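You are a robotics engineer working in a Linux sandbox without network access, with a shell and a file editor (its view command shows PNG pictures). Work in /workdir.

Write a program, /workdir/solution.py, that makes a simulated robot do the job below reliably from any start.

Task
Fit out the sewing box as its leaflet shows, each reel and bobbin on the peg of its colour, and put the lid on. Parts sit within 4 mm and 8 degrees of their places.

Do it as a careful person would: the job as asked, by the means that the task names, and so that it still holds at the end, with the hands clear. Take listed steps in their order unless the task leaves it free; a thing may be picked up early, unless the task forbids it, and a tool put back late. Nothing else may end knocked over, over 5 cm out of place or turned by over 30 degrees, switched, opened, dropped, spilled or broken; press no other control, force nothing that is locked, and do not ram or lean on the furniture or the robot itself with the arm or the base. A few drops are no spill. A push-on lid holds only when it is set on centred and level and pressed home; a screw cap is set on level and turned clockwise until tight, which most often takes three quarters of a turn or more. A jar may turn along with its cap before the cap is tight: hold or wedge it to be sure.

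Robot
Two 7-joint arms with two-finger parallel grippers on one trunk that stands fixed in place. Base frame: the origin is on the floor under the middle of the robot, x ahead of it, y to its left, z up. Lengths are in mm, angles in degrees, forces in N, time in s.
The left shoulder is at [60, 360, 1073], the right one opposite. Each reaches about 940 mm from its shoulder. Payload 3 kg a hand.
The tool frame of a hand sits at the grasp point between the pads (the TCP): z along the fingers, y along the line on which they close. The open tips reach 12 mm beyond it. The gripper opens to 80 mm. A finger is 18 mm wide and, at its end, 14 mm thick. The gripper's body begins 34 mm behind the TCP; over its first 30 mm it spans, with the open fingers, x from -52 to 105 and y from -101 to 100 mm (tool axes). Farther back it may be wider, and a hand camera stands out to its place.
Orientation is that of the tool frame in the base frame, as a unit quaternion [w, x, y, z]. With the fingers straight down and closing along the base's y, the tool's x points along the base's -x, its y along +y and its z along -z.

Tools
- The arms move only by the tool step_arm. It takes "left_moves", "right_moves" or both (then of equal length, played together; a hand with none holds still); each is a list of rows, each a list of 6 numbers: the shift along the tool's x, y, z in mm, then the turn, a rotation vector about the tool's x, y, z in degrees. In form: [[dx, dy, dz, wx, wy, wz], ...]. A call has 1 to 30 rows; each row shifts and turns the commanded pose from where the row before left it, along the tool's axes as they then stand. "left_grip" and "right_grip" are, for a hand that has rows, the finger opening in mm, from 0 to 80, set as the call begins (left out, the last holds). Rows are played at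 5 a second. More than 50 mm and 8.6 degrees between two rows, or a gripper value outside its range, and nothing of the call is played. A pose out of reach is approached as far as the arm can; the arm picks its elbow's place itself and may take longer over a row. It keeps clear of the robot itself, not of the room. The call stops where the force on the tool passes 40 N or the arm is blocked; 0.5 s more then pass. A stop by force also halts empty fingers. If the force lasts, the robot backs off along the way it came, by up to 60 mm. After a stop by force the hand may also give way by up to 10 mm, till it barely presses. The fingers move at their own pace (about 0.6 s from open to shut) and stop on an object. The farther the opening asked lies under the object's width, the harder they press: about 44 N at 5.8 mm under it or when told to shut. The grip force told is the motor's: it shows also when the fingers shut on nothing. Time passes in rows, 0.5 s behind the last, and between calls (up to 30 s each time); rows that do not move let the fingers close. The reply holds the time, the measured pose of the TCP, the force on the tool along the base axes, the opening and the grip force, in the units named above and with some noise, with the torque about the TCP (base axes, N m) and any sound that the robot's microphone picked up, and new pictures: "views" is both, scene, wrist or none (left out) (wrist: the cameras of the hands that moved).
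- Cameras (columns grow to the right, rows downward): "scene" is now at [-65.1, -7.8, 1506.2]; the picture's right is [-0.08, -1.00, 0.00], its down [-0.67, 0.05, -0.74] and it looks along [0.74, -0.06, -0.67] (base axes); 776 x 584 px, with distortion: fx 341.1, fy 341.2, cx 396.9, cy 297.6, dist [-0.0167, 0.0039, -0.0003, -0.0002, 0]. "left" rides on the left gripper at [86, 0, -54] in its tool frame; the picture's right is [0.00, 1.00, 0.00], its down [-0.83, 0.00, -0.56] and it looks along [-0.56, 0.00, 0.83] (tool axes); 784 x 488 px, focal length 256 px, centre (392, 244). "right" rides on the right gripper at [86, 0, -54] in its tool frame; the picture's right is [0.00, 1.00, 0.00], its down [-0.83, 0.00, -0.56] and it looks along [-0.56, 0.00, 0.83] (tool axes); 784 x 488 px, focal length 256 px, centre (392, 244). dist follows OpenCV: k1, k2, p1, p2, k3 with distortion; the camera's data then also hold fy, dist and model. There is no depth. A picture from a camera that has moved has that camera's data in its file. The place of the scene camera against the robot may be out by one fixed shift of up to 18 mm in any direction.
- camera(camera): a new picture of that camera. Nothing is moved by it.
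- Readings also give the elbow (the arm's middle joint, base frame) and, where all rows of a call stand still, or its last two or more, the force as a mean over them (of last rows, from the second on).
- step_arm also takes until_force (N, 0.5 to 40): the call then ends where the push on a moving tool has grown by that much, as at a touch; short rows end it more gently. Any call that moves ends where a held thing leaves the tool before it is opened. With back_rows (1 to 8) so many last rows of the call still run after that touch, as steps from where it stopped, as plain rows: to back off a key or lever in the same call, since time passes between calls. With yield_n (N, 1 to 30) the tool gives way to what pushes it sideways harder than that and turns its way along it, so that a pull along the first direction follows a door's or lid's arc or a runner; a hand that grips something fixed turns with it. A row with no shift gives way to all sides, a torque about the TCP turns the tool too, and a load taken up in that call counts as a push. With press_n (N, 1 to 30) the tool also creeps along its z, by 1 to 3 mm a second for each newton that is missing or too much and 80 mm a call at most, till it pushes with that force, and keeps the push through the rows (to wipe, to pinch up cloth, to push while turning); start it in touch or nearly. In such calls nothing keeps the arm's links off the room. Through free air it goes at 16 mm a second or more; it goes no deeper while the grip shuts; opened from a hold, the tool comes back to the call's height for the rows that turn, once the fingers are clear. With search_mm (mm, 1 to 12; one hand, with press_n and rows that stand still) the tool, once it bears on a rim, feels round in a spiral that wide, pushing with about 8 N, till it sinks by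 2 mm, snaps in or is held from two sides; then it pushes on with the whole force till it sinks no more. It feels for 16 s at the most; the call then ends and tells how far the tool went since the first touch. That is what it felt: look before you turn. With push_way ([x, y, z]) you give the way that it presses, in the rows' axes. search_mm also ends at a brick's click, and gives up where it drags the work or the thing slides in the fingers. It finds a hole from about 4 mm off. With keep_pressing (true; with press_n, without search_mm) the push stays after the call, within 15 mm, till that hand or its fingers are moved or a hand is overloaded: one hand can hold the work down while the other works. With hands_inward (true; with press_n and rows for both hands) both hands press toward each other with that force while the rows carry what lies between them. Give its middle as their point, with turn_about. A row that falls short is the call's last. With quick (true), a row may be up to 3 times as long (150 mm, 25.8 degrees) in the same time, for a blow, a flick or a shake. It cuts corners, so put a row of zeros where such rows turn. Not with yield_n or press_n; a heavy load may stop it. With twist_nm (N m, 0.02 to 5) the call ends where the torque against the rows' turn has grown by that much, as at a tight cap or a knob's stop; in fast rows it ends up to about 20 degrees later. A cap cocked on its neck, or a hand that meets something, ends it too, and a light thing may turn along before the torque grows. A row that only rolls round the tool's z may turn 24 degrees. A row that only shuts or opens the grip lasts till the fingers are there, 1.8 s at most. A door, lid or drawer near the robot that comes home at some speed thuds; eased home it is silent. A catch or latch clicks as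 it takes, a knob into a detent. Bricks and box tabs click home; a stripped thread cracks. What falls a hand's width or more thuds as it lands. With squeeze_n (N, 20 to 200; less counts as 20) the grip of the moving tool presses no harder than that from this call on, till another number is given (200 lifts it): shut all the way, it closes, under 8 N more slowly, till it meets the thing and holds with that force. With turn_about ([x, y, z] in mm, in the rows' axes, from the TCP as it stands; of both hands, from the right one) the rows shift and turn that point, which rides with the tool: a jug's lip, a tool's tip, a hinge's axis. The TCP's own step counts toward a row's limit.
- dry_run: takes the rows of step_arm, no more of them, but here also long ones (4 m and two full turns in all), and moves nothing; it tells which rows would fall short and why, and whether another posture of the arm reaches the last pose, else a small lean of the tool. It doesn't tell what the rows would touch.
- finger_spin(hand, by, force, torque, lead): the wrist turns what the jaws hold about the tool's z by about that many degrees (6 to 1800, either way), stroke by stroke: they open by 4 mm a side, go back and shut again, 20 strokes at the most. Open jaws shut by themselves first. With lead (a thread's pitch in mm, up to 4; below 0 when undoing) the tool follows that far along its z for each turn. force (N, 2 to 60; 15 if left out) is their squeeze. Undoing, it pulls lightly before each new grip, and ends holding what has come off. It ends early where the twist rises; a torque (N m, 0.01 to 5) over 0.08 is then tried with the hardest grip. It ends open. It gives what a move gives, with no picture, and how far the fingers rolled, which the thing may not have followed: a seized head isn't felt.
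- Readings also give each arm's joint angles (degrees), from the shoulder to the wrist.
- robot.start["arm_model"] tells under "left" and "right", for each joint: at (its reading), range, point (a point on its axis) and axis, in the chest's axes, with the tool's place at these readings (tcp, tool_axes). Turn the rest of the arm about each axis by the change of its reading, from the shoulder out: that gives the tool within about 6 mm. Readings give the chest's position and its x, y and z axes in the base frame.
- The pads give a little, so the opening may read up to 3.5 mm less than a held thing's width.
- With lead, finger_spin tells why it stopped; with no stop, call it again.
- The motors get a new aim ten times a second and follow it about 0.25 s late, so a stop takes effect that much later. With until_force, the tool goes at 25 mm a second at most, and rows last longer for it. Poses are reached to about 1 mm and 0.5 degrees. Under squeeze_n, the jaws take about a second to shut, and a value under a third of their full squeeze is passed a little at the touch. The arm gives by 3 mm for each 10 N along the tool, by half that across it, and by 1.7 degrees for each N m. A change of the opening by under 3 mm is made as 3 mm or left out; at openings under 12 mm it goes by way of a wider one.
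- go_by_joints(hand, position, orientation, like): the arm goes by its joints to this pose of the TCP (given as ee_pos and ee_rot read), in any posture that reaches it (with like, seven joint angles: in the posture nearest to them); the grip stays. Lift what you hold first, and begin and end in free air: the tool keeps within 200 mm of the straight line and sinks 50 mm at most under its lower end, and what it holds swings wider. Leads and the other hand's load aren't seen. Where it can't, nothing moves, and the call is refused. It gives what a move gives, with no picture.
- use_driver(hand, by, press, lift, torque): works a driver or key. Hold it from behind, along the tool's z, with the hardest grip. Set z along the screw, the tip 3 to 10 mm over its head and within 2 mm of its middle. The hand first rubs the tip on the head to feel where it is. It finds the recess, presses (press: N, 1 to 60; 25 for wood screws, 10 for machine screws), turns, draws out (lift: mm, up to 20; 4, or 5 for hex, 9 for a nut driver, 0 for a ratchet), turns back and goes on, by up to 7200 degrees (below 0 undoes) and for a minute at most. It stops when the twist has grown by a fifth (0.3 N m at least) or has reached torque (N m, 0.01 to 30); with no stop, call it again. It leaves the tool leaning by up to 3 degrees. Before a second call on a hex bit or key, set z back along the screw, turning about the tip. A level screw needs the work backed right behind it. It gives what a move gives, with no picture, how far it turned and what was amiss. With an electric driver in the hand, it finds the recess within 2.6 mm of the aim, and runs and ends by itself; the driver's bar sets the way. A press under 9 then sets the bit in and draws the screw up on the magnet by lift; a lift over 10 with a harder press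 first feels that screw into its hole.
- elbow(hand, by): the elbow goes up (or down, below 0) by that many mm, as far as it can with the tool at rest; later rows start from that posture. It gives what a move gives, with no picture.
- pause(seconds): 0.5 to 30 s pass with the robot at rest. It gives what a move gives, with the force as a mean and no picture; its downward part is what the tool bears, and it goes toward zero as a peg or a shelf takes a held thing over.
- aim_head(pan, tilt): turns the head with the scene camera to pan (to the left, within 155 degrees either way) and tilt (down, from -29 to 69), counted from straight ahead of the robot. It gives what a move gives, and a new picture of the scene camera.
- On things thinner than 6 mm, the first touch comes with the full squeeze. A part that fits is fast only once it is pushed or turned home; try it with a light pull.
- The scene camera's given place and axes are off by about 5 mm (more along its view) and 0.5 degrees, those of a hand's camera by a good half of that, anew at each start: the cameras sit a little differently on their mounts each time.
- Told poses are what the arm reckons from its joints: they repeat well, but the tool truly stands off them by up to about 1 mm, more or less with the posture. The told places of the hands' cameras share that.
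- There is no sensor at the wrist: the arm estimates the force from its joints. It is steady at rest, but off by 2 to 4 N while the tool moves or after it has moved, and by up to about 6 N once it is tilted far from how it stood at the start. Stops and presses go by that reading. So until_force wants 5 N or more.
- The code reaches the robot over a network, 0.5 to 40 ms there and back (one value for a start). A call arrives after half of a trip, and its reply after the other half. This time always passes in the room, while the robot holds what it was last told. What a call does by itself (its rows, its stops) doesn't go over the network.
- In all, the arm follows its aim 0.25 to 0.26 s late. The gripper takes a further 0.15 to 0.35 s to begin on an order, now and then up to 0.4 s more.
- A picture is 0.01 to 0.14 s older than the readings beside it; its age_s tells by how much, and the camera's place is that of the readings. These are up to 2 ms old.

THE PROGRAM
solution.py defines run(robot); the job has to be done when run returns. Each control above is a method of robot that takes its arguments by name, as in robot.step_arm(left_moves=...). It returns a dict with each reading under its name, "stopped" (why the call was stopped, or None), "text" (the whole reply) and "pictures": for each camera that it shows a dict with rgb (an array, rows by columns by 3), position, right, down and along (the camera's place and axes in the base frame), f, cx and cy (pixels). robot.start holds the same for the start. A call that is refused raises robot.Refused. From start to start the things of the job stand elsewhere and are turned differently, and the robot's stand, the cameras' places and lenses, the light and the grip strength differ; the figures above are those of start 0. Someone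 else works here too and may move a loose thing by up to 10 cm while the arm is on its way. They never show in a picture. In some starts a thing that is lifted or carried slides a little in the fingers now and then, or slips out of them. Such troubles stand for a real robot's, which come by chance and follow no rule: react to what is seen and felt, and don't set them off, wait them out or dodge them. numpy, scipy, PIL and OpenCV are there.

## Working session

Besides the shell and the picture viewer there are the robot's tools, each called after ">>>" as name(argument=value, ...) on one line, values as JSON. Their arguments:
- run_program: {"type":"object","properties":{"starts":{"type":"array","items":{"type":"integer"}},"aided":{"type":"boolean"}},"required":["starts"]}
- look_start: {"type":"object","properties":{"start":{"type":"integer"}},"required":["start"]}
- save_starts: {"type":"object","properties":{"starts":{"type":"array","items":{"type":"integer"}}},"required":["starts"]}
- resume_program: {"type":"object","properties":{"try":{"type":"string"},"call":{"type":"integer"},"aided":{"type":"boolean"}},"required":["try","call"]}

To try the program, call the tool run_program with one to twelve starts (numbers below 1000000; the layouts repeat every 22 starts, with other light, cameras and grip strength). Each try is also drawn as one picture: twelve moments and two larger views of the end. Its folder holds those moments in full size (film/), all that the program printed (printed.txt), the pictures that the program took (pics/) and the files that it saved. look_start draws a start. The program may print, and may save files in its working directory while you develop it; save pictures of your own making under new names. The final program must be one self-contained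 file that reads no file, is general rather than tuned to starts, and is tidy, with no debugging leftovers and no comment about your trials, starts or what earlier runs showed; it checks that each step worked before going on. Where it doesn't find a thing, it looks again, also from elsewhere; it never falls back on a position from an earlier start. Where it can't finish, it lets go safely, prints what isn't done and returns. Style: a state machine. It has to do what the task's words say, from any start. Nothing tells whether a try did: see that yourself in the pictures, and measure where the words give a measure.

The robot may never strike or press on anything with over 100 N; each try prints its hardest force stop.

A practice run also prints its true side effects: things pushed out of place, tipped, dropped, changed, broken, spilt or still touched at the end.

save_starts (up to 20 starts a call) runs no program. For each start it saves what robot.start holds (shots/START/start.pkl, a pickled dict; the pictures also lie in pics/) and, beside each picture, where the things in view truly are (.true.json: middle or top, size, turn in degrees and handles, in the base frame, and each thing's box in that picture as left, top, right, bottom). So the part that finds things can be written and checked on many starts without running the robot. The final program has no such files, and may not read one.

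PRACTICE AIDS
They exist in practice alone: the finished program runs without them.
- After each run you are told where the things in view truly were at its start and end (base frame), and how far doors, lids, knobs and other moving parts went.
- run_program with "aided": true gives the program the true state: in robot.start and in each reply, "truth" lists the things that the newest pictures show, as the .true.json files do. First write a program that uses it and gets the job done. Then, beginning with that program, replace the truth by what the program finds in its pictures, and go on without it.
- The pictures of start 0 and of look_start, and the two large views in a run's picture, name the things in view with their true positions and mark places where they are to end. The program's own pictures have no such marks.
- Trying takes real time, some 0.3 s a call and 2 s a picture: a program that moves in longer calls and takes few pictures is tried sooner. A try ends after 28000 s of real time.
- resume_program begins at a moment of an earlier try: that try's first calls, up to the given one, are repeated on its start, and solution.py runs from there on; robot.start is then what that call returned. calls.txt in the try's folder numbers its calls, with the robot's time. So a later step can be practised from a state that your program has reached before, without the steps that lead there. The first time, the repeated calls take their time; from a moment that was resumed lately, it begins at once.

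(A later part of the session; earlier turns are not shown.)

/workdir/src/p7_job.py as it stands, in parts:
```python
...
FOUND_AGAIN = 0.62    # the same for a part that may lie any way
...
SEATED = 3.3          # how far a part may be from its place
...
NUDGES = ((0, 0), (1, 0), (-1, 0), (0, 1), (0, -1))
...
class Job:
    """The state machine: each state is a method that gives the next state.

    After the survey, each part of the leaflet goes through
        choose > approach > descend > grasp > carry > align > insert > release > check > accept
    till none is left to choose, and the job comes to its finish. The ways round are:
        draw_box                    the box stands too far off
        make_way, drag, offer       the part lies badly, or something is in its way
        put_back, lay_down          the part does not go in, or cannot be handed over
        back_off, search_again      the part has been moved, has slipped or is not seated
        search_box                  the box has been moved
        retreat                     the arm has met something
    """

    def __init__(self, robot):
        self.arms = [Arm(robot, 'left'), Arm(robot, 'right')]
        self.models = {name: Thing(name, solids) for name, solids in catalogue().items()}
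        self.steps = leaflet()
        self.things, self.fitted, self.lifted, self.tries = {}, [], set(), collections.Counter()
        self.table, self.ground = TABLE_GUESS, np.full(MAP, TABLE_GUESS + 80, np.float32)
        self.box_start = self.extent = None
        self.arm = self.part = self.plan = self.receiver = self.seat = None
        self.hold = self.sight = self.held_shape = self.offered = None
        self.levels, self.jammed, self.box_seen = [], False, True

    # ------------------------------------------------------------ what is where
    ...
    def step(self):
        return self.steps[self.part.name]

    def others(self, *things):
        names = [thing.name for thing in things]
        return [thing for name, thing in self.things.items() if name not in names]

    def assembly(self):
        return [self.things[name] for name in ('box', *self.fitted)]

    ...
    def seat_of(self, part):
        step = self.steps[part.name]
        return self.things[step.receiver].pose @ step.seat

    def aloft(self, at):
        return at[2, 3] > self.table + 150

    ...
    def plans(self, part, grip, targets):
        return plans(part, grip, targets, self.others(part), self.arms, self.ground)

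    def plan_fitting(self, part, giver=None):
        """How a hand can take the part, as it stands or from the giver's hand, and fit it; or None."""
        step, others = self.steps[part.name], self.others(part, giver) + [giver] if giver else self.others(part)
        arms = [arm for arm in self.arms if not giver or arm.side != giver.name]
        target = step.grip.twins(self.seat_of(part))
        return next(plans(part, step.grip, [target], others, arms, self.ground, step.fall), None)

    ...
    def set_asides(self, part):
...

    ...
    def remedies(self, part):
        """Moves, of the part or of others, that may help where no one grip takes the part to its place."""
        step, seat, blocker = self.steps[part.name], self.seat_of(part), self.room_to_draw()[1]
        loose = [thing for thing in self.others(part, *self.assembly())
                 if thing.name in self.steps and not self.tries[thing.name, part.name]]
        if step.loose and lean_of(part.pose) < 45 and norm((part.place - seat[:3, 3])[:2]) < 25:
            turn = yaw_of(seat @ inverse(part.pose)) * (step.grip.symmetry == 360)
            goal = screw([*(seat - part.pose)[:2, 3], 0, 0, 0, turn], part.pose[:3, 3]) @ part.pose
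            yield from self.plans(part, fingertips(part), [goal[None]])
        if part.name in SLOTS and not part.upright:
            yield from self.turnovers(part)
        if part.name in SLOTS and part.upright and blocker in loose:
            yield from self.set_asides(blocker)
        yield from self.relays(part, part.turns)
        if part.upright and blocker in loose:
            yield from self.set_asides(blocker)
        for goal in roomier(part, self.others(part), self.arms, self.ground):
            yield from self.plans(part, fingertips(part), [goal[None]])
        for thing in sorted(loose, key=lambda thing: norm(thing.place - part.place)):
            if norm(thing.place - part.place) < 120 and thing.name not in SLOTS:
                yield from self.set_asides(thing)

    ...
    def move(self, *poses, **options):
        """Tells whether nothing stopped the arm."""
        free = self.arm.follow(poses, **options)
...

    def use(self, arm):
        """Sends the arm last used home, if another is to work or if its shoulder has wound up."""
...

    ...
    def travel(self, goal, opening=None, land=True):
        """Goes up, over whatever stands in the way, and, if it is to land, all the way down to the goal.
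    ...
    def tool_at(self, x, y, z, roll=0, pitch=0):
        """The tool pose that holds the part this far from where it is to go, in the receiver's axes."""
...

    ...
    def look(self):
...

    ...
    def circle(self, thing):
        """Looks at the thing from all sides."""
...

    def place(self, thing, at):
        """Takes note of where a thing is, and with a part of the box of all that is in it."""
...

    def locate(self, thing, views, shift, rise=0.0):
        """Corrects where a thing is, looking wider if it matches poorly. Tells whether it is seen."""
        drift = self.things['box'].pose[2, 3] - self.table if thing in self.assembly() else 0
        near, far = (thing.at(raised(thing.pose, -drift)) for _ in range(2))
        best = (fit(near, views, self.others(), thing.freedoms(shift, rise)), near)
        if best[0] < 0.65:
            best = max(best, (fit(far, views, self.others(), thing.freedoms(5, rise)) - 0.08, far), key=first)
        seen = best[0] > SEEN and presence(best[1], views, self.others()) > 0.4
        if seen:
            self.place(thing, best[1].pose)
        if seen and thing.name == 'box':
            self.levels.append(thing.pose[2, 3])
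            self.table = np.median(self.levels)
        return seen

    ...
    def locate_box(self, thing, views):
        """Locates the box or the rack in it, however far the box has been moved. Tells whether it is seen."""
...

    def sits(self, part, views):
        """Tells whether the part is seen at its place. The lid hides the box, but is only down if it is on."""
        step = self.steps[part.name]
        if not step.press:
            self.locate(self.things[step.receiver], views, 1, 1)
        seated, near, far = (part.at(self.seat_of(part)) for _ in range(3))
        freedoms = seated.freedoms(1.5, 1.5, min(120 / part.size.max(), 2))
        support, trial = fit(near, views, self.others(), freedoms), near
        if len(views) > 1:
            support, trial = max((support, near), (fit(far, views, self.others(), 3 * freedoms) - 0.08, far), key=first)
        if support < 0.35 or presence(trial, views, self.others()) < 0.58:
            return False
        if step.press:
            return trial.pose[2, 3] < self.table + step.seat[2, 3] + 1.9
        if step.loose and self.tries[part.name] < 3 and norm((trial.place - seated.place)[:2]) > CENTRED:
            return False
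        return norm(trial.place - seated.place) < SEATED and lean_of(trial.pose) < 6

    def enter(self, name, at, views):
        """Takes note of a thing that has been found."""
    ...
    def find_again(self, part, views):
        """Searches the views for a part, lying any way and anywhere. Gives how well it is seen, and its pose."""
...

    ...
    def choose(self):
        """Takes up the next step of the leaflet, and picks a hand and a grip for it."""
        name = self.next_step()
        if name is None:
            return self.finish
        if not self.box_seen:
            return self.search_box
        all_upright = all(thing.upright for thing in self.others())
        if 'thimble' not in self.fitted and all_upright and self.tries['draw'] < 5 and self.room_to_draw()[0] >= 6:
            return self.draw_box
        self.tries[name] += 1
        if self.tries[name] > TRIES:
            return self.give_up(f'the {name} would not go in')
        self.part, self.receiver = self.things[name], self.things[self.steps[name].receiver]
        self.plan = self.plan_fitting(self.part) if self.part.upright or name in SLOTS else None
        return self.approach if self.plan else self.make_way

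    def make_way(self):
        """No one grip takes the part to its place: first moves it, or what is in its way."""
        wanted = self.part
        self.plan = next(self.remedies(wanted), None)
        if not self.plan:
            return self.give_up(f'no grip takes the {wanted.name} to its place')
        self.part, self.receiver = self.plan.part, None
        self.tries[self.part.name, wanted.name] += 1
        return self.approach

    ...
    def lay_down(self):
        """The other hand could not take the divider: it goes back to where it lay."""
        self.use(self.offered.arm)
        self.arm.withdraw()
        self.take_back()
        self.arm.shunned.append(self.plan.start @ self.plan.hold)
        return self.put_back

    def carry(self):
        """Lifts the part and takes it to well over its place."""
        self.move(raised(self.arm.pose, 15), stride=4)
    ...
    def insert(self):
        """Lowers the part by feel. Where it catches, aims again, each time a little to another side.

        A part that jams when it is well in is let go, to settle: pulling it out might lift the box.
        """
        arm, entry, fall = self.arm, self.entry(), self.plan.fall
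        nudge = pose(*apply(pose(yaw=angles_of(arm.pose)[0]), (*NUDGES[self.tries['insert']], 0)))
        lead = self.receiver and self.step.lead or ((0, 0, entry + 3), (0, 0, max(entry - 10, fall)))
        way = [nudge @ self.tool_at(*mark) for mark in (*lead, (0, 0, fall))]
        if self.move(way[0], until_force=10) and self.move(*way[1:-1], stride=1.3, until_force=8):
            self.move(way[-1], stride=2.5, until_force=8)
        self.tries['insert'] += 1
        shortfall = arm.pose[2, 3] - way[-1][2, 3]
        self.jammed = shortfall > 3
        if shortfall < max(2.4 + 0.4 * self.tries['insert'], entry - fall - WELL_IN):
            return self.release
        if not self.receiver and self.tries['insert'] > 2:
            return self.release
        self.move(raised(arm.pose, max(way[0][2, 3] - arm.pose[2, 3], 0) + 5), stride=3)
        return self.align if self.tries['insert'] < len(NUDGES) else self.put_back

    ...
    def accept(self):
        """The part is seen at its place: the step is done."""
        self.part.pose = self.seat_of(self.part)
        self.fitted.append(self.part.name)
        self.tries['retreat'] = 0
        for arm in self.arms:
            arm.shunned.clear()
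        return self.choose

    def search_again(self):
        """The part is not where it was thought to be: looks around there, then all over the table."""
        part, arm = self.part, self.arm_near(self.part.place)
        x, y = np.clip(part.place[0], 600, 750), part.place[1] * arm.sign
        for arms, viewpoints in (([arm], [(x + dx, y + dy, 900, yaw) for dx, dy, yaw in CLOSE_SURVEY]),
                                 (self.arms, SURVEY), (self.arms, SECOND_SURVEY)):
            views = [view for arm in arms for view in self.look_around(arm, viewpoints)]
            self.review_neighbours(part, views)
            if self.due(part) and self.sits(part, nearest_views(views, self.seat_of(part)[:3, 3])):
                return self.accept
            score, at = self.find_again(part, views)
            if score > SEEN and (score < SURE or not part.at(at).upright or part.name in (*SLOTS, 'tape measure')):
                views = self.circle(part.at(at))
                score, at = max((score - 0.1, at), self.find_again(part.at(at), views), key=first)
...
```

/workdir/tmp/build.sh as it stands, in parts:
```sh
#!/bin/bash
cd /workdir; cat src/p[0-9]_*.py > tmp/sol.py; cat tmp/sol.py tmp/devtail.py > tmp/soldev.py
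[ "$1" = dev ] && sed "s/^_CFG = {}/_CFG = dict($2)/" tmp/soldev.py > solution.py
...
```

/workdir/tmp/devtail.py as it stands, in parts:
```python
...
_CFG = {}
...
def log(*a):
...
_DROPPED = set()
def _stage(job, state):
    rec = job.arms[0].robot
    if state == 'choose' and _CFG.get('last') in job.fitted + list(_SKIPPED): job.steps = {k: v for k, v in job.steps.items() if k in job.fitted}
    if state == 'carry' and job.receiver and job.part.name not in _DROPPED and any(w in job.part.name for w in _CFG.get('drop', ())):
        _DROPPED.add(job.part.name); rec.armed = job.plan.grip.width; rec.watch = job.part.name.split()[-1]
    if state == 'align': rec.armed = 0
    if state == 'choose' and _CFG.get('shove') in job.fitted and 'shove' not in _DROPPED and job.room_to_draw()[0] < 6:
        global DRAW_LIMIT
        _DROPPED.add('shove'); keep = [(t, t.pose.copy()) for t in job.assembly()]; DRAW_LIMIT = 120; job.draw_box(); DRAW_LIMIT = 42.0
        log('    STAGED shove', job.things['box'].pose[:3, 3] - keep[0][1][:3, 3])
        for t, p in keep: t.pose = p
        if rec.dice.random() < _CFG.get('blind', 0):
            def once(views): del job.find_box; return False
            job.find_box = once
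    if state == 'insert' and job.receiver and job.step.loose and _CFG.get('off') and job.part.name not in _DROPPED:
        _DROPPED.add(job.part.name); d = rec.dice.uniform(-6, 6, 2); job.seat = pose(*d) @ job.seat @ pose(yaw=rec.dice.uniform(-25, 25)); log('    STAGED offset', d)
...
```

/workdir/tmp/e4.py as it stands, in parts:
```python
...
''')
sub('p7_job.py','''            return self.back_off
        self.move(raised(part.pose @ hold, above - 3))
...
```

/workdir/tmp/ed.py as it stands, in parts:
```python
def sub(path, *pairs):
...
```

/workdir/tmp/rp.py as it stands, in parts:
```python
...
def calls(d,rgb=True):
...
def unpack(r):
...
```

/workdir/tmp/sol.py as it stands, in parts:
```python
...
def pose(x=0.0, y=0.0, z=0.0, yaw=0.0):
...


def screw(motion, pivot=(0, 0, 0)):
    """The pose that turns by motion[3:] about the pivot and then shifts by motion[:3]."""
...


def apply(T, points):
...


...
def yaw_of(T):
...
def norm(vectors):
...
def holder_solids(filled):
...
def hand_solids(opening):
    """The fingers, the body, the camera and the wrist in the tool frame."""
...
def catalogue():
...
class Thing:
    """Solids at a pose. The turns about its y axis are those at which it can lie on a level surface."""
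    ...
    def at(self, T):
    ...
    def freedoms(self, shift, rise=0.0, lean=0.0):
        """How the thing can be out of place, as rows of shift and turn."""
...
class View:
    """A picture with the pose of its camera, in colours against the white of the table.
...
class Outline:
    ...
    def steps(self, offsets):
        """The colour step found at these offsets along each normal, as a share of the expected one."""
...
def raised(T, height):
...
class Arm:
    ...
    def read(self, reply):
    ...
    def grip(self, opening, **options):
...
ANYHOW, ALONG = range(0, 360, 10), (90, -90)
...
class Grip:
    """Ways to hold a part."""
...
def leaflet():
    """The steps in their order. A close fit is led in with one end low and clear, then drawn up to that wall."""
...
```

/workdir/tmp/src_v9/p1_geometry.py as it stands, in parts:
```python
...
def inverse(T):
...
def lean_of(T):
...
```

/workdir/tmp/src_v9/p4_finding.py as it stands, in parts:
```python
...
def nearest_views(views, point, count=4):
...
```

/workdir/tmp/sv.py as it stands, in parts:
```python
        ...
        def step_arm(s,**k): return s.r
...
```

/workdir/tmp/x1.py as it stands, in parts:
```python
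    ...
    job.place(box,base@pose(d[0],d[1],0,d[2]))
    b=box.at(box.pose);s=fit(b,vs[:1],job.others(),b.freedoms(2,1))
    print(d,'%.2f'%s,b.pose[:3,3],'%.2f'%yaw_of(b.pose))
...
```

```bash
cd /workdir/tmp; export OMP_NUM_THREADS=1 OPENBLAS_NUM_THREADS=1; cat > bx2.py <<'EOF'
from rp import *
import sol
fit=sol.fit
M={n:Thing(n,s) for n,s in catalogue().items()};M['holder'].solids=holder_solids(False)
ST=leaflet()
def load():
    for f in sorted(glob.glob('bx_*.pkl')):
        d=f[3:-4];C=calls('/workdir/runs/'+d);cs=pickle.load(open(f,'rb'))
        for i,c in enumerate(cs):
            c['d']=d;c['things']={n:M[n].at(p) for n,p in c['poses'].items() if n in M}
            def views(c=c,C=C):
                out=[]
                for k,cam,hand,white,op in c['views']:
                    v=View(unpack(C[k][2])['pictures'][c['side']],cam,Thing('hand',hand_solids(round(op)),hand),white);v.k=k;out.append(v)
                return out
            c['get']=views;c['next']=cs[i+1] if i+1<len(cs) else None
            yield c
if __name__=='__main__':
    rng=np.random.default_rng(0)
    for c in load():
        if c['state']!='align' or len(c['ks'])!=1 or c['name']!='box' or c['part'] in('pincushion',): continue
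        vs=c['get']();box=c['things']['box'];others=list(c['things'].values())
        spot=ST[c['part']].seat[:3,3];res=[];t0=time.time()
        for i in range(6):
            d=rng.normal(0,1,3)*(.7,.7,.3);p=c['after']@pose(d[0],d[1],0,d[2]);p[2,3]=c['table']
            b=box.at(p);s=fit(b,vs,others,b.freedoms(2,1));res.append((s,*apply(b.pose,spot),yaw_of(b.pose)))
        res=np.array(res);ref=res[res[:,0].argmax()];dev=res-ref;bad=norm(dev[:,1:3])>.6
        print(c['d'],c['ks'],c['part'][:11],'%.2f'%ref[0],'z %.1f'%(ref[3]-spot[2]-c['table']),'run',(apply(c['after'],spot)-ref[1:4]).round(1),'bad',bad.sum(),dev[bad][:1].round(2) if bad.any() else '',flush=True)
EOF
time python bx2.py
```

```text
029_start70 [45] long divide 0.73 z 0.4 run [-0.  0.  0.] bad 0 
029_start70 [67] first short 0.78 z -0.0 run [-0. -0.  0.] bad 0 
029_start70 [74] first short 0.68 z 0.0 run [-0.  0. -0.] bad 0 
029_start70 [111] first short 0.88 z -0.3 run [-0. -0.  0.] bad 0 
029_start70 [133] second shor 0.80 z -0.6 run [ 0.  0. -0.] bad 0 
029_start76 [46] long divide 0.77 z 0.1 run [0.  0.1 0. ] bad 0 
029_start76 [68] first short 0.79 z -0.1 run [-0.  0. -0.] bad 0 
029_start76 [93] second shor 0.67 z 0.1 run [ 0. -0.  0.] bad 0 
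029_start76 [122] rack 0.76 z -0.1 run [-0.  0. -0.] bad 0 
030_start78 [49] long divide 0.82 z 0.1 run [ 0.  0. -0.] bad 0 
030_start78 [57] long divide 0.80 z 0.0 run [ 0.  0. -0.] bad 0 
030_start78 [81] first short 0.86 z 0.8 run [ 0. -0.  0.] bad 0 
030_start78 [88] first short 0.84 z 0.4 run [-0. -0.  0.] bad 0 
030_start78 [95] first short 0.80 z 0.5 run [ 0.  0. -0.] bad 0 
030_start78 [102] first short 0.80 z 0.5 run [ 0. -0. -0.] bad 0 
030_start78 [109] first short 0.80 z 0.2 run [-0.  0.  0.] bad 0 
030_start79 [45] long divide 0.74 z 1.0 run [-0.  0.  0.] bad 0 
030_start79 [67] first short 0.86 z -0.2 run [-0.  0. -0.] bad 0 
030_start79 [89] second shor 0.83 z -0.2 run [-0.1  0.  -0. ] bad 0 
030_start79 [114] rack 0.75 z -0.3 run [0. 0. 0.] bad 0 
031_start77 [45] long divide 0.78 z 0.4 run [-0.  0.  0.] bad 0 
031_start77 [67] first short 0.84 z -0.3 run [ 0. -0.  0.] bad 0 
031_start77 [90] second shor 0.79 z -0.1 run [ 0. -0. -0.] bad 0 
031_start77 [115] rack 0.75 z -0.6 run [ 0.  -1.5  0.9] bad 3 [[-0.09 -0.08 -1.1   0.66 -0.21]]
031_start81 [43] long divide 0.87 z -0.0 run [-0.  0. -0.] bad 0 
031_start81 [50] long divide 0.87 z 0.3 run [ 0. -0.  0.] bad 0 
031_start81 [57] long divide 0.87 z 0.2 run [-0.  0. -0.] bad 0 
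031_start81 [84] first short 0.62 z -0.3 run [ 0.  0. -0.] bad 0 
031_start81 [106] second shor 0.73 z 0.2 run [ 0. -0.  0.] bad 0 
031_start81 [129] rack 0.76 z -0.0 run [-0.1 -0.   0. ] bad 0 
031_start81 [609] lid 0.53 z -0.5 run [ 0.  0. -0.] bad 0 
031_start82 [46] long divide 0.82 z 0.0 run [ 0.  -0.1 -0.2] bad 0 
031_start82 [68] first short 0.87 z -0.2 run [ 0. -0. -0.] bad 0 
031_start82 [90] second shor 0.89 z 0.1 run [-0. -0.  0.] bad 0 
031_start82 [115] rack 0.73 z 0.9 run [ 0.  0. -0.] bad 0 
031_start83 [45] long divide 0.79 z -0.3 run [-0.  0.  0.] bad 0 
031_start83 [67] first short 0.87 z -0.2 run [-0. -0. -0.] bad 0 
031_start83 [89] second shor 0.88 z -0.0 run [0. 0. 0.] bad 0 
031_start83 [114] rack 0.70 z -0.1 run [ 0.  -0.2  0.1] bad 1 [[-0.02  0.35  1.03 -0.5   0.35]]
032_start84 [45] long divide 0.65 z -0.2 run [ 0. -0.  0.] bad 0 
032_start84 [67] first short 0.87 z -0.4 run [-0. -0. -0.] bad 0 
032_start84 [89] second shor 0.87 z 0.7 run [0. 0. 0.] bad 0 
032_start84 [125] rack 0.74 z -0.2 run [-0. -0.  0.] bad 0 
032_start84 [473] lid 0.43 z -1.4 run [ 1.3 -1.   1.9] bad 2 [[-0.09  1.18 -6.03  2.78 -0.4 ]]
032_start85 [45] long divide 0.85 z -0.4 run [ 0. -0.  0.] bad 0 
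032_start85 [67] first short 0.83 z -0.4 run [ 0.  0. -0.] bad 0 
032_start85 [89] second shor 0.86 z -0.3 run [-0.  0.  0.] bad 0 
032_start85 [114] rack 0.73 z -0.5 run [ 0.1 -0.4  0.3] bad 0 
032_start86 [45] long divide 0.64 z -0.9 run [-0.  -1.3 -0.1] bad 5 [[-0.01 -0.03 -1.26 -0.07 -0.03]]
032_start86 [53] long divide 0.64 z -0.9 run [0. 0. 0.] bad 0 
032_start86 [61] long divide 0.64 z -0.0 run [-0. -1. -0.] bad 5 [[-0.01 -0.02 -0.99  0.02 -0.01]]
032_start86 [69] long divide 0.66 z 0.1 run [-0.  0.  0.] bad 0 
032_start86 [77] long divide 0.64 z 0.2 run [-0. -0. -0.] bad 0 
032_start86 [99] first short 0.81 z 0.1 run [ 0. -0. -0.] bad 0 
032_start86 [121] second shor 0.82 z 0.0 run [ 0. -0.  0.] bad 0 
032_start87 [45] long divide 0.79 z 0.1 run [0. 0. 0.] bad 0 
032_start87 [67] first short 0.84 z -0.3 run [ 0.  0. -0.] bad 0 
032_start87 [90] second shor 0.79 z 0.2 run [ 0.  0. -0.] bad 0 
032_start87 [134] rack 0.73 z 0.1 run [ 0. -0. -0.] bad 0 
033_start88 [43] long divide 0.82 z -0.3 run [ 0.  0. -0.] bad 0 
033_start88 [74] first short 0.90 z -0.6 run [-0. -0.  0.] bad 0 
033_start88 [96] second shor 0.86 z -0.2 run [ 0.  0. -0.] bad 0 
033_start88 [121] rack 0.75 z -0.2 run [ 0.4  0.3 -0.1] bad 2 [[-0.02  0.31  0.61 -0.29  0.23]]
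033_start88 [463] lid 0.49 z -1.0 run [0. 0. 0.] bad 0 
033_start89 [45] long divide 0.75 z 0.0 run [ 0. -0.  0.] bad 0 
033_start89 [67] first short 0.78 z -0.3 run [ 0. -0.  0.] bad 0 
033_start89 [89] second shor 0.82 z -0.1 run [-0.  0.  0.] bad 0 
033_start89 [114] rack 0.69 z -0.1 run [ 0.  -0.1  0. ] bad 0 
033_start89 [451] lid 0.64 z -1.0 run [-0. -0. -0.] bad 2 [[-0.03  0.11  2.34  1.93 -0.01]]
033_start90 [46] long divide 0.87 z 0.5 run [0. 0. 0.] bad 0 
033_start90 [68] first short 0.86 z 0.1 run [ 0.  0. -0.] bad 0 
033_start90 [91] second shor 0.78 z 0.2 run [-0.  0. -0.] bad 0 
033_start90 [116] rack 0.73 z -0.5 run [-0. -0. -0.] bad 0 
033_start91 [45] long divide 0.75 z 0.2 run [0. 0. 0.] bad 0 
033_start91 [67] first short 0.77 z -0.4 run [-0. -0.  0.] bad 0 
033_start91 [90] second shor 0.80 z -0.1 run [-0.  0.  0.] bad 0 
033_start91 [115] rack 0.77 z -0.2 run [-0. -0.  0.] bad 0 
036_start99 [46] long divide 0.76 z 0.4 run [0. 0. 0.] bad 0 
036_start99 [68] first short 0.86 z -0.2 run [-0.  0.  0.] bad 0 
036_start99 [90] second shor 0.85 z 0.0 run [ 0. -0. -0.] bad 0 
real	0m43.977s
user	0m42.134s
sys	0m1.090s
```

```bash
cd /workdir; cat > solution.py <<'EOF'
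import numpy as np
from scipy.spatial.transform import Rotation
def show(tag, r):
    print(tag, r['left_ee_pos'], 'F', r['left_contact_force'], (r.get('stopped') or '')[:8], *[f"| {t['centre']} {t['yaw']} {t.get('tilt')}" for t in r.get('truth', []) if 'divider' in t['name']])
def run(robot):
    r = robot.start; p0 = np.array(r['left_ee_pos'])
    def go(ways, **kw):
        R = Rotation.from_quat(np.roll(r['left_ee_rot'], -1)).inv()
        return robot.step_arm(left_moves=[[*R.apply(w), 0, 0, 0] for w in ways] + [[0] * 6], **kw)
    def ok(r): return any('long' in t['name'] and t['centre'][2] < 760.5 for t in r['truth'])
    for tag, dx in (('wiggle', 0), ('wiggle', -.7), ('wiggle', .7), ('wiggle', 0), ('slow', 0), ('slow', -.7), ('slow', .7), ('fast', 0), ('fast', -.7), ('fast', .7), ('fast', 0)):
        if r is not robot.start:
            d = p0 + (dx, 0, 0) - r['left_ee_pos']
            r = go([(d[0], d[1], 0)]); r = go([(0, 0, -1.3)] * 18, until_force=8, views='wrist'); show(' down', r)
        r = go({'wiggle': [(.8, 0, .7), (-1.6, 0, .7), (1.6, 0, .7), (-1.6, 0, .7), (.8, 0, .7)] * 5 + [(0, 0, 2.5)], 'slow': [(0, 0, .7)] * 29, 'fast': [(0, 0, 2.9)] * 7}[tag], views='wrist'); show(tag, r)
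        if not ok(r): break
EOF
```

```text
(no output)
```

>>> resume_program(try="035_start99", call=110, aided=true)

```text
start 99: the program ran to its end; ended at 328 s after 31 calls; force stops 0; side effects: sb short0 is still touched; picture: runs/042_start99/film.png
truly, at the start (base frame, mm): long divider middle [681.0, 267.0, 755.0], turned -103.0 degrees; short divider middle [615.0, 283.0, 755.0], turned -103.0 degrees; short divider middle [648.0, 275.0, 755.0], turned -103.0 degrees; peg rack middle [638.0, 23.0, 773.0], turned -83.0 degrees; cotton reel middle [703.0, -289.0, 758.0], turned 110.0 degrees; plastic bobbin middle [594.0, -259.0, 746.0], turned 105.0 degrees; cotton reel middle [659.0, -146.0, 758.0], turned 92.0 degrees; plastic bobbin middle [729.0, -429.0, 746.0], turned 79.0 degrees; cotton reel middle [719.0, -384.0, 758.0], turned 117.0 degrees; plastic bobbin middle [613.0, -214.0, 746.0], turned 124.0 degrees; cotton reel middle [583.0, -170.0, 758.0], turned 93.0 degrees; plastic bobbin middle [706.0, -338.0, 746.0], turned 54.0 degrees; brass thimble middle [689.0, -228.0, 751.0], turned 66.0 degrees; needle case middle [807.0, -371.0, 768.0], turned 57.0 degrees; felt pincushion middle [869.0, -320.0, 758.0], turned -78.0 degrees; round tape measure middle [797.0, -207.0, 750.0], turned -98.0 degrees
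truly, at the end (base frame, mm): long divider middle [776.0, -9.0, 759.0], turned -90.0 degrees; short divider middle [746.0, -49.0, 801.0], turned 0.0 degrees; short divider middle [744.0, 30.0, 759.0], turned -1.0 degrees; peg rack middle [591.0, 99.0, 773.0], turned -82.0 degrees; cotton reel middle [703.0, -289.0, 758.0], turned 110.0 degrees; plastic bobbin middle [594.0, -259.0, 746.0], turned 105.0 degrees; cotton reel middle [659.0, -146.0, 758.0], turned 92.0 degrees; plastic bobbin middle [729.0, -429.0, 746.0], turned 79.0 degrees; cotton reel middle [719.0, -384.0, 758.0], turned 117.0 degrees; plastic bobbin middle [613.0, -214.0, 746.0], turned 124.0 degrees; cotton reel middle [583.0, -170.0, 758.0], turned 93.0 degrees; plastic bobbin middle [706.0, -338.0, 746.0], turned 54.0 degrees; brass thimble middle [689.0, -228.0, 751.0], turned 66.0 degrees; needle case middle [807.0, -371.0, 768.0], turned 57.0 degrees; felt pincushion middle [869.0, -320.0, 758.0], turned -78.0 degrees; round tape measure middle [797.0, -207.0, 750.0], turned -98.0 degrees
4] stopped  | [776.0, -8.0, 759.0] -91.0 0 | [746.0, -50.0, 784.0] 0.0 6 | [744.0, 30.0, 759.0] -1.0 0
wiggle [745.4, -49.1, 818.0] F [-1.1, 0.6, 1.3]  | [776.0, -8.0, 759.0] -91.0 0 | [745.0, -49.0, 804.0] 0.0 6 | [744.0, 30.0, 759.0] -1.0 0
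 down [745.7, -50.2, 796.7] F [-2.2, 2.0, 6.5]  | [776.0, -8.0, 759.0] -91.0 1 | [746.0, -50.0, 783.0] 0.0 6 | [744.0, 30.0, 759.0] -1.0 0
wiggle [745.1, -49.5, 813.9] F [0.5, -0.7, 0.6]  | [776.0, -8.0, 759.0] -91.0 0 | [745.0, -49.0, 800.0] 0.0 6 | [744.0, 30.0, 759.0] -1.0 0
 down [745.5, -49.9, 797.0] F [-0.5, -1.0, 2.9] stopped  | [776.0, -9.0, 759.0] -91.0 0 | [745.0, -50.0, 783.0] 0.0 6 | [744.0, 30.0, 759.0] -1.0 0
slow [744.7, -49.7, 816.8] F [-0.7, -0.7, 1.0]  | [776.0, -9.0, 759.0] -91.0 0 | [745.0, -50.0, 803.0] 0.0 6 | [744.0, 30.0, 759.0] -1.0 0
 down [745.1, -50.0, 796.3] F [-1.9, 1.3, 6.2]  | [776.0, -9.0, 759.0] -91.0 0 | [745.0, -50.0, 782.0] 0.0 6 | [744.0, 30.0, 759.0] -1.0 0
slow [744.3, -49.5, 813.7] F [-1.4, -0.1, 1.5]  | [776.0, -9.0, 759.0] -91.0 0 | [744.0, -49.0, 800.0] 0.0 6 | [744.0, 30.0, 759.0] -1.0 0
 down [746.4, -49.6, 797.2] F [-1.6, -0.6, 1.3] stopped  | [776.0, -9.0, 759.0] -90.0 0 | [747.0, -49.0, 783.0] 0.0 5 | [744.0, 30.0, 759.0] -1.0 0
slow [745.6, -48.7, 817.3] F [-0.7, 0.6, 0.9]  | [776.0, -9.0, 759.0] -91.0 0 | [746.0, -49.0, 804.0] 0.0 5 | [744.0, 30.0, 759.0] -1.0 0
 down [745.3, -50.2, 796.7] F [-3.5, -1.7, 2.7] stopped  | [776.0, -9.0, 759.0] -91.0 1 | [745.0, -50.0, 783.0] 0.0 5 | [744.0, 30.0, 759.0] -1.0 0
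fast [745.4, -49.8, 816.7] F [-2.5, -1.1, 1.8]  | [776.0, -9.0, 759.0] -91.0 0 | [745.0, -50.0, 803.0] 0.0 5 | [744.0, 30.0, 759.0] -1.0 0
 down [744.6, -50.2, 792.8] F [1.6, 0.0, 1.7]  | [776.0, -9.0, 759.0] -90.0 2 | [745.0, -50.0, 779.0] 0.0 5 | [744.0, 30.0, 759.0] -1.0 0
fast [745.0, -49.7, 813.7] F [-0.5, -1.7, 1.7]  | [776.0, -9.0, 759.0] -90.0 0 | [745.0, -49.0, 800.0] 0.0 5 | [744.0, 30.0, 759.0] -1.0 0
 down [746.6, -50.2, 794.7] F [-2.0, 1.6, 8.2]  | [776.0, -9.0, 759.0] -90.0 1 | [747.0, -50.0, 781.0] 1.0 1 | [744.0, 30.0, 759.0] -1.0 0
fast [745.8, -49.0, 810.7] F [0.0, 0.1, -0.2]  | [776.0, -9.0, 759.0] -90.0 0 | [746.0, -49.0, 797.0] 0.0 1 | [744.0, 30.0, 759.0] -1.0 0
 down [745.8, -50.0, 793.0] F [0.0, -0.1, 0.1] stopped  | [776.0, -9.0, 759.0] -90.0 0 | [746.0, -50.0, 780.0] 1.0 2 | [744.0, 30.0, 759.0] -1.0 0
fast [745.4, -49.6, 814.0] F [-0.3, 0.0, -0.8]  | [776.0, -9.0, 759.0] -90.0 0 | [746.0, -49.0, 801.0] 0.0 2 | [744.0, 30.0, 759.0] -1.0 0
```

```bash
cd /workdir/tmp; cat catches.py; python catches.py long | tail -30; echo; python catches.py rack | tail; echo; sed -n 130,257p ../src/p6_planning.py
```

```text
import glob,re,sys
for f in sorted(glob.glob('/workdir/runs/0[2-9]*/log.txt')):
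    L=open(f).read().split('\n');hold=None;o=[]
    for i,l in enumerate(L):
        if l.startswith('    plan'): hold=re.search(r'hold \[([^\]]*)\]',l).group(1).split();place=re.search(r'place \[([^\]]*)\]',l).group(1).split();tob=l.endswith('box')
        if l.startswith('STATE put_back'): tob=False
        if l.startswith('STATE insert') and sys.argv[1] in l and tob:
            j=i+1;zs=[]
            while L[j].startswith('  #'):
                if 'until_force' in L[j]: zs.append(float(re.search(r't\d+ \[([^\]]*)\]',L[j]).group(1).split(',')[2]))
                j+=1
            o.append(f"{l.split()[2][0]}{zs[-1]-748.5-float(hold[2]):.0f}"+('' if 'release' in L[j] else '!'+f'({float(place[0]):.0f},{float(place[1]):.0f})'))
    if any('!' in x or abs(float(x[1:]))>3 for x in o): print(f[14:-8],*o)
    else: print(end='.')
.......023_start48 l17!(-90,0) l-0
...024_start1 l18!(-90,25)
024_start12 l30!(-90,25)
024_start19 l-0!(-90,15)
.....026_start66 l26!(90,20) l16!(90,20) l22!(90,20) l0
.......028_start71 l17!(-90,0) l1
.......030_start78 l18!(90,15) l1
...031_start81 l21!(90,20) l22!(90,20) l8
....032_start86 l16!(-90,10) l17!(-90,10) l17!(-90,10) l20!(-90,10) l-0
......
......023_start48 r10
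...024_start1 r33!(-40,20)
..024_start6 r34!(-50,30)
.......026_start69 r10
..027_start8 r10
..028_start72 r12
........030_start80 r13
.......032_start87 r4
.033_start89 r13
...
    behind[:int(np.percentile(corners[:, 0], 90) - CORNER[0])] = False
    return (table + 1.5 + np.clip(bank, 0, np.where(behind, 250, 30))).astype(np.float32)


def relief(things, ground, margin):
    """A map of the height that just clears the ground and all things within the margin."""
    heights = np.zeros_like(ground)
    for thing in things:
        for solid in thing.solids:
            corners, planes = apply(thing.pose, solid.corners), solid.planes @ inverse(thing.pose)
            low, high = np.clip([corners.min(0)[:2] - CORNER - 1, corners.max(0)[:2] - CORNER + 2], 0, MAP).astype(int)
            patch = heights[low[0]:high[0], low[1]:high[1]]
            x, y = np.ogrid[:len(patch), :patch.shape[1]]
            top = np.min([-(a * (x + low[0] + CORNER[0]) + b * (y + low[1] + CORNER[1]) + d) / c
                          for a, b, c, d in planes if c > 0.3], axis=0)
            top = np.minimum(top, corners[:, 2].max()) + 3.5
            np.maximum(patch, top, patch, where=shadow(corners, low, patch.shape))
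    return np.maximum(ground, cv2.dilate(heights, cv2.getStructuringElement(cv2.MORPH_ELLIPSE, (2 * margin + 1,) * 2)))


def rise_needed(heights, tools, points):
    """How much higher than each of the tool poses the points ride clear of a relief."""
    rises, points = np.zeros(len(tools)), np.c_[points, np.ones(len(points))].T.astype(np.float32)
    for k in range(0, len(tools), 200):
        x, y, z = (pose(*-CORNER) @ tools[k:k + 200])[:, :3].astype(np.float32).transpose(1, 0, 2) @ points
        rises[k:k + 200] = (cv2.remap(heights, y, x, cv2.INTER_NEAREST, None, cv2.BORDER_REPLICATE) - z).max(1)
    return rises


def rate_poses(tools, arms, reliefs, points, fall=0.0, prior=None):
    """For tool poses reached from above: the cost for each arm, and how far short of each the hand has to stop.

    With the prior costs for each arm, only the most promising poses are looked at closely.
    """
    flat = tools.reshape(-1, 4, 4)
    strains, costs, rises = np.full((len(arms), len(flat)), np.inf), np.full(len(flat), np.inf), np.zeros(len(flat))
    left = np.flatnonzero((np.abs(flat[:, 2, 1]) < 0.52) & (flat[:, 2, 2] < -0.33))
    strains[:, left] = [arm.strain(flat[left]) for arm in arms]
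    strains += 0 if prior is None else prior.reshape(strains.shape)
    left = np.flatnonzero(np.isfinite(strains.min(0)))
    left = left[rise_needed(reliefs[min(reliefs)], flat[left], points[::19]) <= fall]
    if prior is not None:
        left = left[np.argsort(strains.min(0)[left])[:4000]]
    for margin, heights in reliefs.items():
        rise = np.maximum(rise_needed(heights, flat[left], points), 0)
        left, rise = left[rise <= fall], rise[rise <= fall]
        cost = MARGINS[margin] + 0.25 * rise
        better = cost < costs[left]
        costs[left[better]], rises[left[better]] = cost[better], rise[better]
    return (strains + costs).reshape(len(arms), *tools.shape[:-2]), rises.reshape(tools.shape[:-2])


@dataclasses.dataclass
class Plan:
    cost: float
    part: Thing
    grip: Grip
    opening: int
    arm: Arm
    hold: np.ndarray            # the tool's pose in the part's frame
    start: np.ndarray           # the part's pose now and where it is let go, each turned to suit the grip
    goal: np.ndarray
    rest: np.ndarray            # where it then comes to rest
    fall: float


def plans(part, grip, targets, others, arms, ground, fall=0.0):
    """For each target the cheapest way, if any, to bring the part there with the hand clear of all else, the best
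    first. A target is the pose in which the part is to rest, followed by those from which it comes to the same."""
    holds, hold_costs = grip.holds()
    starts = np.vstack([grip.twins(T) for T in (part.pose, part.flipped(1))[:1 + part.reversible]])
    reliefs, own = {margin: relief(others, ground, margin) for margin in MARGINS}, relief([part], ground, 0)
    around = {margin: np.maximum(heights, own) for margin, heights in reliefs.items()}
    for opening in (round(grip.width + slack) for slack in SLACKS):
        points, found = hand_skin(opening), []
        picks = rate_poses(starts[:, None] @ holds, arms, around, points)[0] + hold_costs
        usable = np.flatnonzero(np.isfinite(picks.min((0, 1))))
        for goals in targets if len(usable) else ():
            leans = 1 - goals[:, 2, :3] @ goals[0, 2, :3]
            prior = picks[..., usable].min(1, keepdims=True) + 8 * leans[:, None] / max(leans.max(), 0.01)
            totals, rises = rate_poses(goals[:, None] @ holds[usable], arms, reliefs, points, fall, prior)
            arm, end, k = np.unravel_index(totals.argmin(), totals.shape)
            if np.isfinite(totals.min()):
                found.append(Plan(totals.min(), part, grip, opening, arms[arm], holds[usable[k]],
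                                  starts[picks[arm, :, usable[k]].argmin()], goals[end], goals[0], rises[end, k]))
        yield from sorted(found, key=lambda plan: plan.cost)


def free_spots(part, rest, others, ground, wish):
    """Shifts that bring the part, lying as the rest tells, onto bare table: with room and near the wish first."""
    points = thinned(apply(rest, part.skin) * (1, 1, 0), 4.0) + (0, 0, ground.min())
    spots = np.array([pose(*(wish[:2] + way)) for way in itertools.product(range(-60, 181, 10), range(-400, 401, 10))])
    costs = np.full(len(spots), np.inf)
    edge = cv2.dilate(ground, np.ones((61, 61)))
    for margin, cost in ((6, 200), (15, 100), (35, 0)):
        costs[rise_needed(relief(others, edge, margin), spots, points) < 1] = cost
    costs += norm(spots[:, :2, 3] - wish[:2])
    while np.isfinite(costs.min()):
        spot = spots[costs.argmin()]
        yield spot
        costs[norm(spots[:, :2, 3] - spot[:2, 3]) < 40] = np.inf


def roomier(part, others, arms, ground):
    """Poses to which the part can be dragged so that it lies flat with room for the hand across it, the best first."""
    reliefs = {margin: relief(others, ground, margin) for margin in MARGINS}

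    def heights_under(shift):
        cells = apply(shift, outline)[:, :2] - CORNER
        return ndimage.map_coordinates(reliefs[min(reliefs)], cells.T, order=0, mode='nearest')

    outline = thinned(apply(part.pose, part.skin) * (1, 1, 0), 2.5)
    floor, drags, efforts = heights_under(np.eye(4)).min(), [np.eye(4)], [-1]
    for heading, length, turn in itertools.product(np.radians(range(0, 360, 15)), DRAGS, (0, -45, 45, -90, 90)):
        motion = np.array([length * np.cos(heading), length * np.sin(heading), 0, 0, 0, turn])
        way = [screw(share * motion, part.place) for share in np.linspace(0, 1, 8)]
        overlap = np.array([np.mean(heights_under(shift) > floor + 3) for shift in way])
        if overlap[-1] == 0 and (overlap - np.minimum.accumulate(overlap)).max() < 0.04:
            drags.append(way[-1])
            efforts.append(0.03 * (length + abs(turn)))
    flat = part.at(part.levelled())
    widths = np.array([np.ptp(apply(pose(yaw=-yaw), flat.corners())[:, 1]) for yaw in ANYHOW])
    spot = (*flat.place[:2], floor + max(np.ptp(flat.corners()[:, 2]) / 2 + 5.5, 13))
    tools = np.array([tool_pose(spot, yaw, tilt) for yaw, width in zip(ANYHOW, widths) for tilt in (-25, 0, 25)
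                      if width < widths.min() + 1])
    points = hand_skin(min(round(widths.min()) + min(SLACKS), 80))
    costs = rate_poses(np.array(drags)[:, None] @ tools, arms, reliefs, points)[0].min((0, 2)) + efforts
    return [drags[k] @ part.pose for k in np.argsort(costs)[:8] if costs[k] < costs[0]]
```

```bash
cd /workdir/tmp; cp -r ../src src_v10; cat > e5.py <<'EOF'
from ed import sub
sub('p7_job.py',
'''        search_box                  the box has been moved
''','''        search_box                  the box has been moved
        review                      a step has not gone smoothly, and may have disturbed earlier ones
''',
'''        self.levels, self.jammed, self.box_seen = [], False, True
''','''        self.levels, self.jammed, self.shaken, self.box_seen = [], False, False, True
''',
'''    def aloft(self, at):
''','''    def at_seat(self, part, margin):
        return norm(part.place - part.at(self.seat_of(part)).place) < margin and lean_of(part.pose) < 6

    def riders(self, part):
        """The short dividers that have to come out of the box before this part can go in."""
        shorts = [self.things[name] for name in SLOTS if name != part.name] if part.name == 'long divider' else []
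        return [short for short in shorts
                if (abs(apply(inverse(self.things['box'].pose), short.place)[:2]) < INSIDE).all()]

    def aloft(self, at):
''',
'''        if step.loose and lean_of(part.pose) < 45 and''','''        for rider in self.riders(part):
            yield from self.set_asides(rider)
        if step.loose and lean_of(part.pose) < 45 and''',
'''        """Corrects where a thing is, looking wider if it matches poorly. Tells whether it is seen."""
        drift = self.things['box'].pose[2, 3] - self.table if thing in self.assembly() else 0
        near, far = (thing.at(raised(thing.pose, -drift)) for _ in range(2))
        best = (fit(near, views, self.others(), thing.freedoms(shift, rise)), near)
''','''        """Corrects where a thing is, looking wider if it matches poorly. Tells whether it is seen.

        The box and the rack have edges that run close beside each other, so their fit is begun at several places.
        """
        drift, nudges = 0, NUDGES[:1]
        if thing in self.assembly():
            drift, nudges = self.things['box'].pose[2, 3] - self.table, NUDGES
        far, *nears = (thing.at(pose(*nudge, -drift) @ thing.pose) for nudge in ((0, 0), *nudges))
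        best = max(((fit(near, views, self.others(), thing.freedoms(shift, rise)) - 0.01 * any(nudge), near)
                    for nudge, near in zip(nudges, nears)), key=first)
''',
'''        return norm(trial.place - seated.place) < SEATED and lean_of(trial.pose) < 6
''','''        return self.at_seat(trial, SEATED)

    def doubtful(self, views):
        """Of the fitted parts that could come out of place, those that are not seen at their places."""
        parts = [self.things[name] for name in self.fitted if name in SLOTS or self.steps[name].loose]
        return [part for part in parts if not self.sits(part, nearest_views(views, part.place, 3))]
''',
'''            return self.search_box
        all_upright''','''            return self.search_box
        if self.shaken and self.fitted:
            return self.review
        all_upright''',
'''        self.plan = self.plan_fitting(self.part) if self.part.upright or name in SLOTS else None
''','''        ready = (self.part.upright or name in SLOTS) and not self.riders(self.part)
        self.plan = self.plan_fitting(self.part) if ready else None
''',
'''        self.tries[self.part.name, wanted.name] += 1
''','''        self.fitted = [name for name in self.fitted if name != self.part.name]
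        self.tries[self.part.name, wanted.name] += 1
''',
'''            return self.put_back
        if norm((self.tool_at(0, 0, 0)''','''            return self.put_back
        if self.receiver and self.shaken and self.part.name in SLOTS and self.doubtful(views):
            return self.put_back
        if norm((self.tool_at(0, 0, 0)''',
'''        self.move(raised(arm.pose, max(way[0][2, 3] - arm.pose[2, 3], 0) + 5), stride=3)
''','''        self.shaken = True
        self.move(raised(arm.pose, max(way[0][2, 3] - arm.pose[2, 3], 0) + 5), stride=1.5)
''',
'''        self.tries['retreat'] = 0
        for arm in self.arms:
            arm.shunned.clear()
        return self.choose
''','''        self.tries['retreat'] = 0
        self.shaken |= self.tries[self.part.name] > 1
        for arm in self.arms:
            arm.shunned.clear()
        return self.choose

    def review(self):
        """Looks into the box from all sides. Steps whose parts are seen out of place are to be done again."""
        self.shaken = False
        views = self.circle(self.things['box'])
        if self.locate_box(self.things['box'], views):
            for part in self.doubtful(views):
                score, at = self.find_again(part, views)
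                if score > FOUND_AGAIN and not self.at_seat(part.at(at), SEATED + 1):
                    self.fitted.remove(part.name)
                    self.enter(part.name, at, views)
        return self.choose
''')
EOF
python e5.py; grep -n "def nearest_views" -A8 ../src/p4_finding.py; grep -n "def hunt" -A60 ../src/p4_finding.py; grep -n "def pose" -A8 ../src/p1_geometry.py
```

```text
110:def nearest_views(views, point, count=4):
111-    def free(view):
112-        pixel = view.project(point)
113-        return view.shows(pixel, 8) and unhidden(view)[int(pixel[1]), int(pixel[0])]
114-    return sorted(filter(free, views), key=lambda view: norm(view.camera[:3, 3] - point))[:count]
115-
116-
117-def right_way_round(thing, views, others, axes, freedoms):
118-    """Of the thing's pose and those after half a turn about these axes, the one that the views bear out."""
277:def hunt(thing, views, others, table):
278-    """Looks in the views for the thing, lying any way and on anything, most of all near where it was last.
279-
280-    Gives how well it is seen at the best place, from 0 to 1, and its pose there.
281-    """
282-    coat, best = Coat(thing), (0.0, thing.pose)
283-    clues = {view: clues_in(view, coat.stuffs, np.median(thing.size), others) for view in views}
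284-    points, agreement = likely_points(clues, table)
285-    odds = (agreement / (100 + norm((points - thing.place)[:, :2]))) ** 2 / (60 + points[:, 2] - table)
286-    axes = [] if thing.reversible else [1] if thing.round else [0, 1, 2] if thing.name in SLOTS else [2]
287-    for _ in range(4):
288-        if best[0] > 0.8 or not odds.any():
289-            break
290-        spot = points[odds.argmax()]
291-        near, about = nearest_views(views, spot, 5), norm((points - spot)[:, :2]) < 30 + 0.2 * thing.size.max()
292-        found = hunches(thing, coat, {view: clues[view] for view in near}, points, odds ** 2 * about, table)
293-        odds = odds * ~about
294-        for (merit, hunch), level in itertools.product(found, (False, True)):
295-            trial = thing.at(hunch.levelled() if level else hunch.pose)
296-            if fit(trial, near, others, trial.leeway(level)) > 0.3:
297-                trial.pose = right_way_round(trial, near, others, axes, trial.leeway(level) / 3)
298-                score = (fit(trial, near, others, trial.leeway(level) / 2) + presence(trial, near, others)) / 2
299-                score -= 0.3 * max(0.5 - merit, 0) + 0.02 * (not level) + 0.2 * (not borne(trial, others, table))
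300-                best = max(best, (score, trial.squared()), key=first)
301-    return best
4:def pose(x=0.0, y=0.0, z=0.0, yaw=0.0):
5-    return screw([x, y, z, 0, 0, yaw])
6-
7-
8-def screw(motion, pivot=(0, 0, 0)):
9-    """The pose that turns by motion[3:] about the pivot and then shifts by motion[:3]."""
10-    T = np.eye(4)
11-    T[:3, :3] = Rotation.from_rotvec(np.array(motion[3:], float), degrees=True).as_matrix()
12-    T[:3, 3] = np.add(motion[:3], pivot) - T[:3, :3] @ pivot
```

```bash
cd /workdir/tmp; export OMP_NUM_THREADS=1 OPENBLAS_NUM_THREADS=1; cat > e5.py <<'EOF'
from ed import sub
sub('p7_job.py','''if not self.sits(part, nearest_views(views, part.place, 3))]''','''if not self.sits(part, views)]''')
s=open('devtail.py').read()
s=s.replace('''    if state == 'align': rec.armed = 0
''','''    if state == 'align': rec.armed = 0
    if state == 'choose' and _CFG.get('hook') in job.fitted and 'hook' not in _DROPPED:
        _DROPPED.add('hook'); long = job.things['long divider']; y = rec.dice.choice([-80, 80])
        p = next(job.plans(long, Grip(5, (25,), 360, ALONG, (y,)), [long.pose[None]]), None) or next(job.plans(long, Grip(5, (25,), 360, ALONG, (-y,)), [long.pose[None]]))
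        job.use(p.arm); T = long.pose @ p.hold; job.travel(raised(T, 40), 15); job.move(T, stride=4, until_force=8); job.arm.grip(0, squeeze_n=20)
        far = apply(long.pose, (0, -np.sign(p.hold[1, 3]) * 112, 0)); a = rec.dice.uniform(7.5, 9); b = rec.dice.choice([-1, 1]) * rec.dice.uniform(2, 6)
        U = screw([0, 0, 0, *long.pose[:3, 0] * a * np.sign(p.hold[1, 3])], far) @ T
        job.move(U, screw([0, 0, 0, 0, 0, b], far) @ U, stride=2); job.arm.grip(15); job.move(raised(job.arm.pose, 70), stride=6)
        job.shaken = rec.dice.random() < _CFG.get('told', 0.5); rec.watch = 'divider'; log('    STAGED hook', a, b, job.shaken); job.look()
''')
open('devtail.py','w').write(s)
EOF
python e5.py; ./build.sh dev "last='second short divider',hook='first short divider',stop=520"; cat sm.sh; cat > bx3.py <<'EOF'
from bx2 import *
rng=np.random.default_rng(0);job=Job.__new__(Job)
for c in load():
    if c['state']!='align' or len(c['ks'])!=1 or c['name']!='box' or c['part'] not in('rack','lid'): continue
    vs=c['get']();spot=ST[c['part']].seat[:3,3];res=[]
    for i in range(3):
        job.things={n:t.at(t.pose) for n,t in c['things'].items()};job.fitted=c['fitted'];job.table=c['table'];job.levels=[];box=job.things['box']
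        d=rng.normal(0,1,3)*(.7,.7,.3);job.place(box,c['after']@pose(d[0],d[1],0,d[2]));ok=job.locate(box,vs,2,1);res.append(apply(box.pose,spot)-apply(c['next']['after'],spot))
    print(c['d'],c['part'],ok,*np.array(res).round(1))
EOF
time python bx3.py
```

```text
#!/bin/bash
for d in /workdir/runs/$1_*; do echo "== $(basename $d) $(grep '^END' $d/log.txt | cut -c1-200) lid: $(grep '    fit lid' $d/log.txt | tail -1 | sed 's/.*sup//; s/ d .*//; s/  */ /g') box: $(grep '    fit box' $d/log.txt | tail -1 | sed 's/.*sup//; s/ d .*//; s/  */ /g')"
awk '/^STATE/{part=$3" "$4" "$5; if($2=="insert"){n++; if(n>1)print "reinsert",part} if($2=="carry")n=0} /^STATE (search|make_way|put_back|offer|lay_down|drag|retreat|back_off)/{print $2,part} /SLIDE|FAILED|OUT_OF|Error|left the tool|STAGED/{print part,$0}' $d/log.txt | sed 's/  */ /g; s/\[ /[/g; s/ \]/]/g; s/ F \[.*STOP/ /; s/: the held.*//' | cut -c1-100 | head -${2:-25} | tr '\n' ';'; echo; done
029_start76 rack True [-0.   0.  -0.2] [-0.   0.  -0.2] [-0.   0.  -0.2]
030_start79 rack True [ 0.1 -0.4  0.3] [ 0.1 -0.4  0.3] [ 0.1 -0.4  0.3]
031_start77 rack True [ 0.  -0.1  0.3] [ 0.2 -0.6  0.7] [ 0.1 -0.2  0.4]
031_start81 rack True [ 0.2 -0.2  0. ] [ 0.2 -0.1  0. ] [ 0.2 -0.2  0. ]Traceback (most recent call last):
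  File "/workdir/tmp/bx3.py", line 8, in <module>
    d=rng.normal(0,1,3)*(.7,.7,.3);job.place(box,c['after']@pose(d[0],d[1],0,d[2]));ok=job.locate(box,vs,2,1);res.append(apply(box.pose,spot)-apply(c['next']['after'],spot))
                                                                                                                                                    ~~~~~~~~~^^^^^^^^^
TypeError: 'NoneType' object is not subscriptable

real	0m5.037s
user	0m4.595s
sys	0m0.376s
```

```bash
cd /workdir/tmp; export OMP_NUM_THREADS=1 OPENBLAS_NUM_THREADS=1; sed -i "s/    b=box.at(box.pose);s=fit(b,vs\[:1\],job.others(),b.freedoms(2,1))/    s=job.locate(box,vs[:1],2,1);b=box/" x1.py; python x1.py | tail -24 | awk '{print $(NF-2)}' | tr '\n' ' '; grep -c "" ../solution.py; grep "^_CFG" ../solution.py
```

```text
-8.7 -8.71 -8.68 -8.71 -8.71 740.4 740.4 -8.71 -8.71 -8.71 -8.68 -10.47 -8.71 -8.71 740.4 -8.7 -8.7 740.4 -8.7 -8.7 -8.7 -8.71 740.4 740.4 2169
_CFG = dict(last='second short divider',hook='first short divider',stop=520)
```

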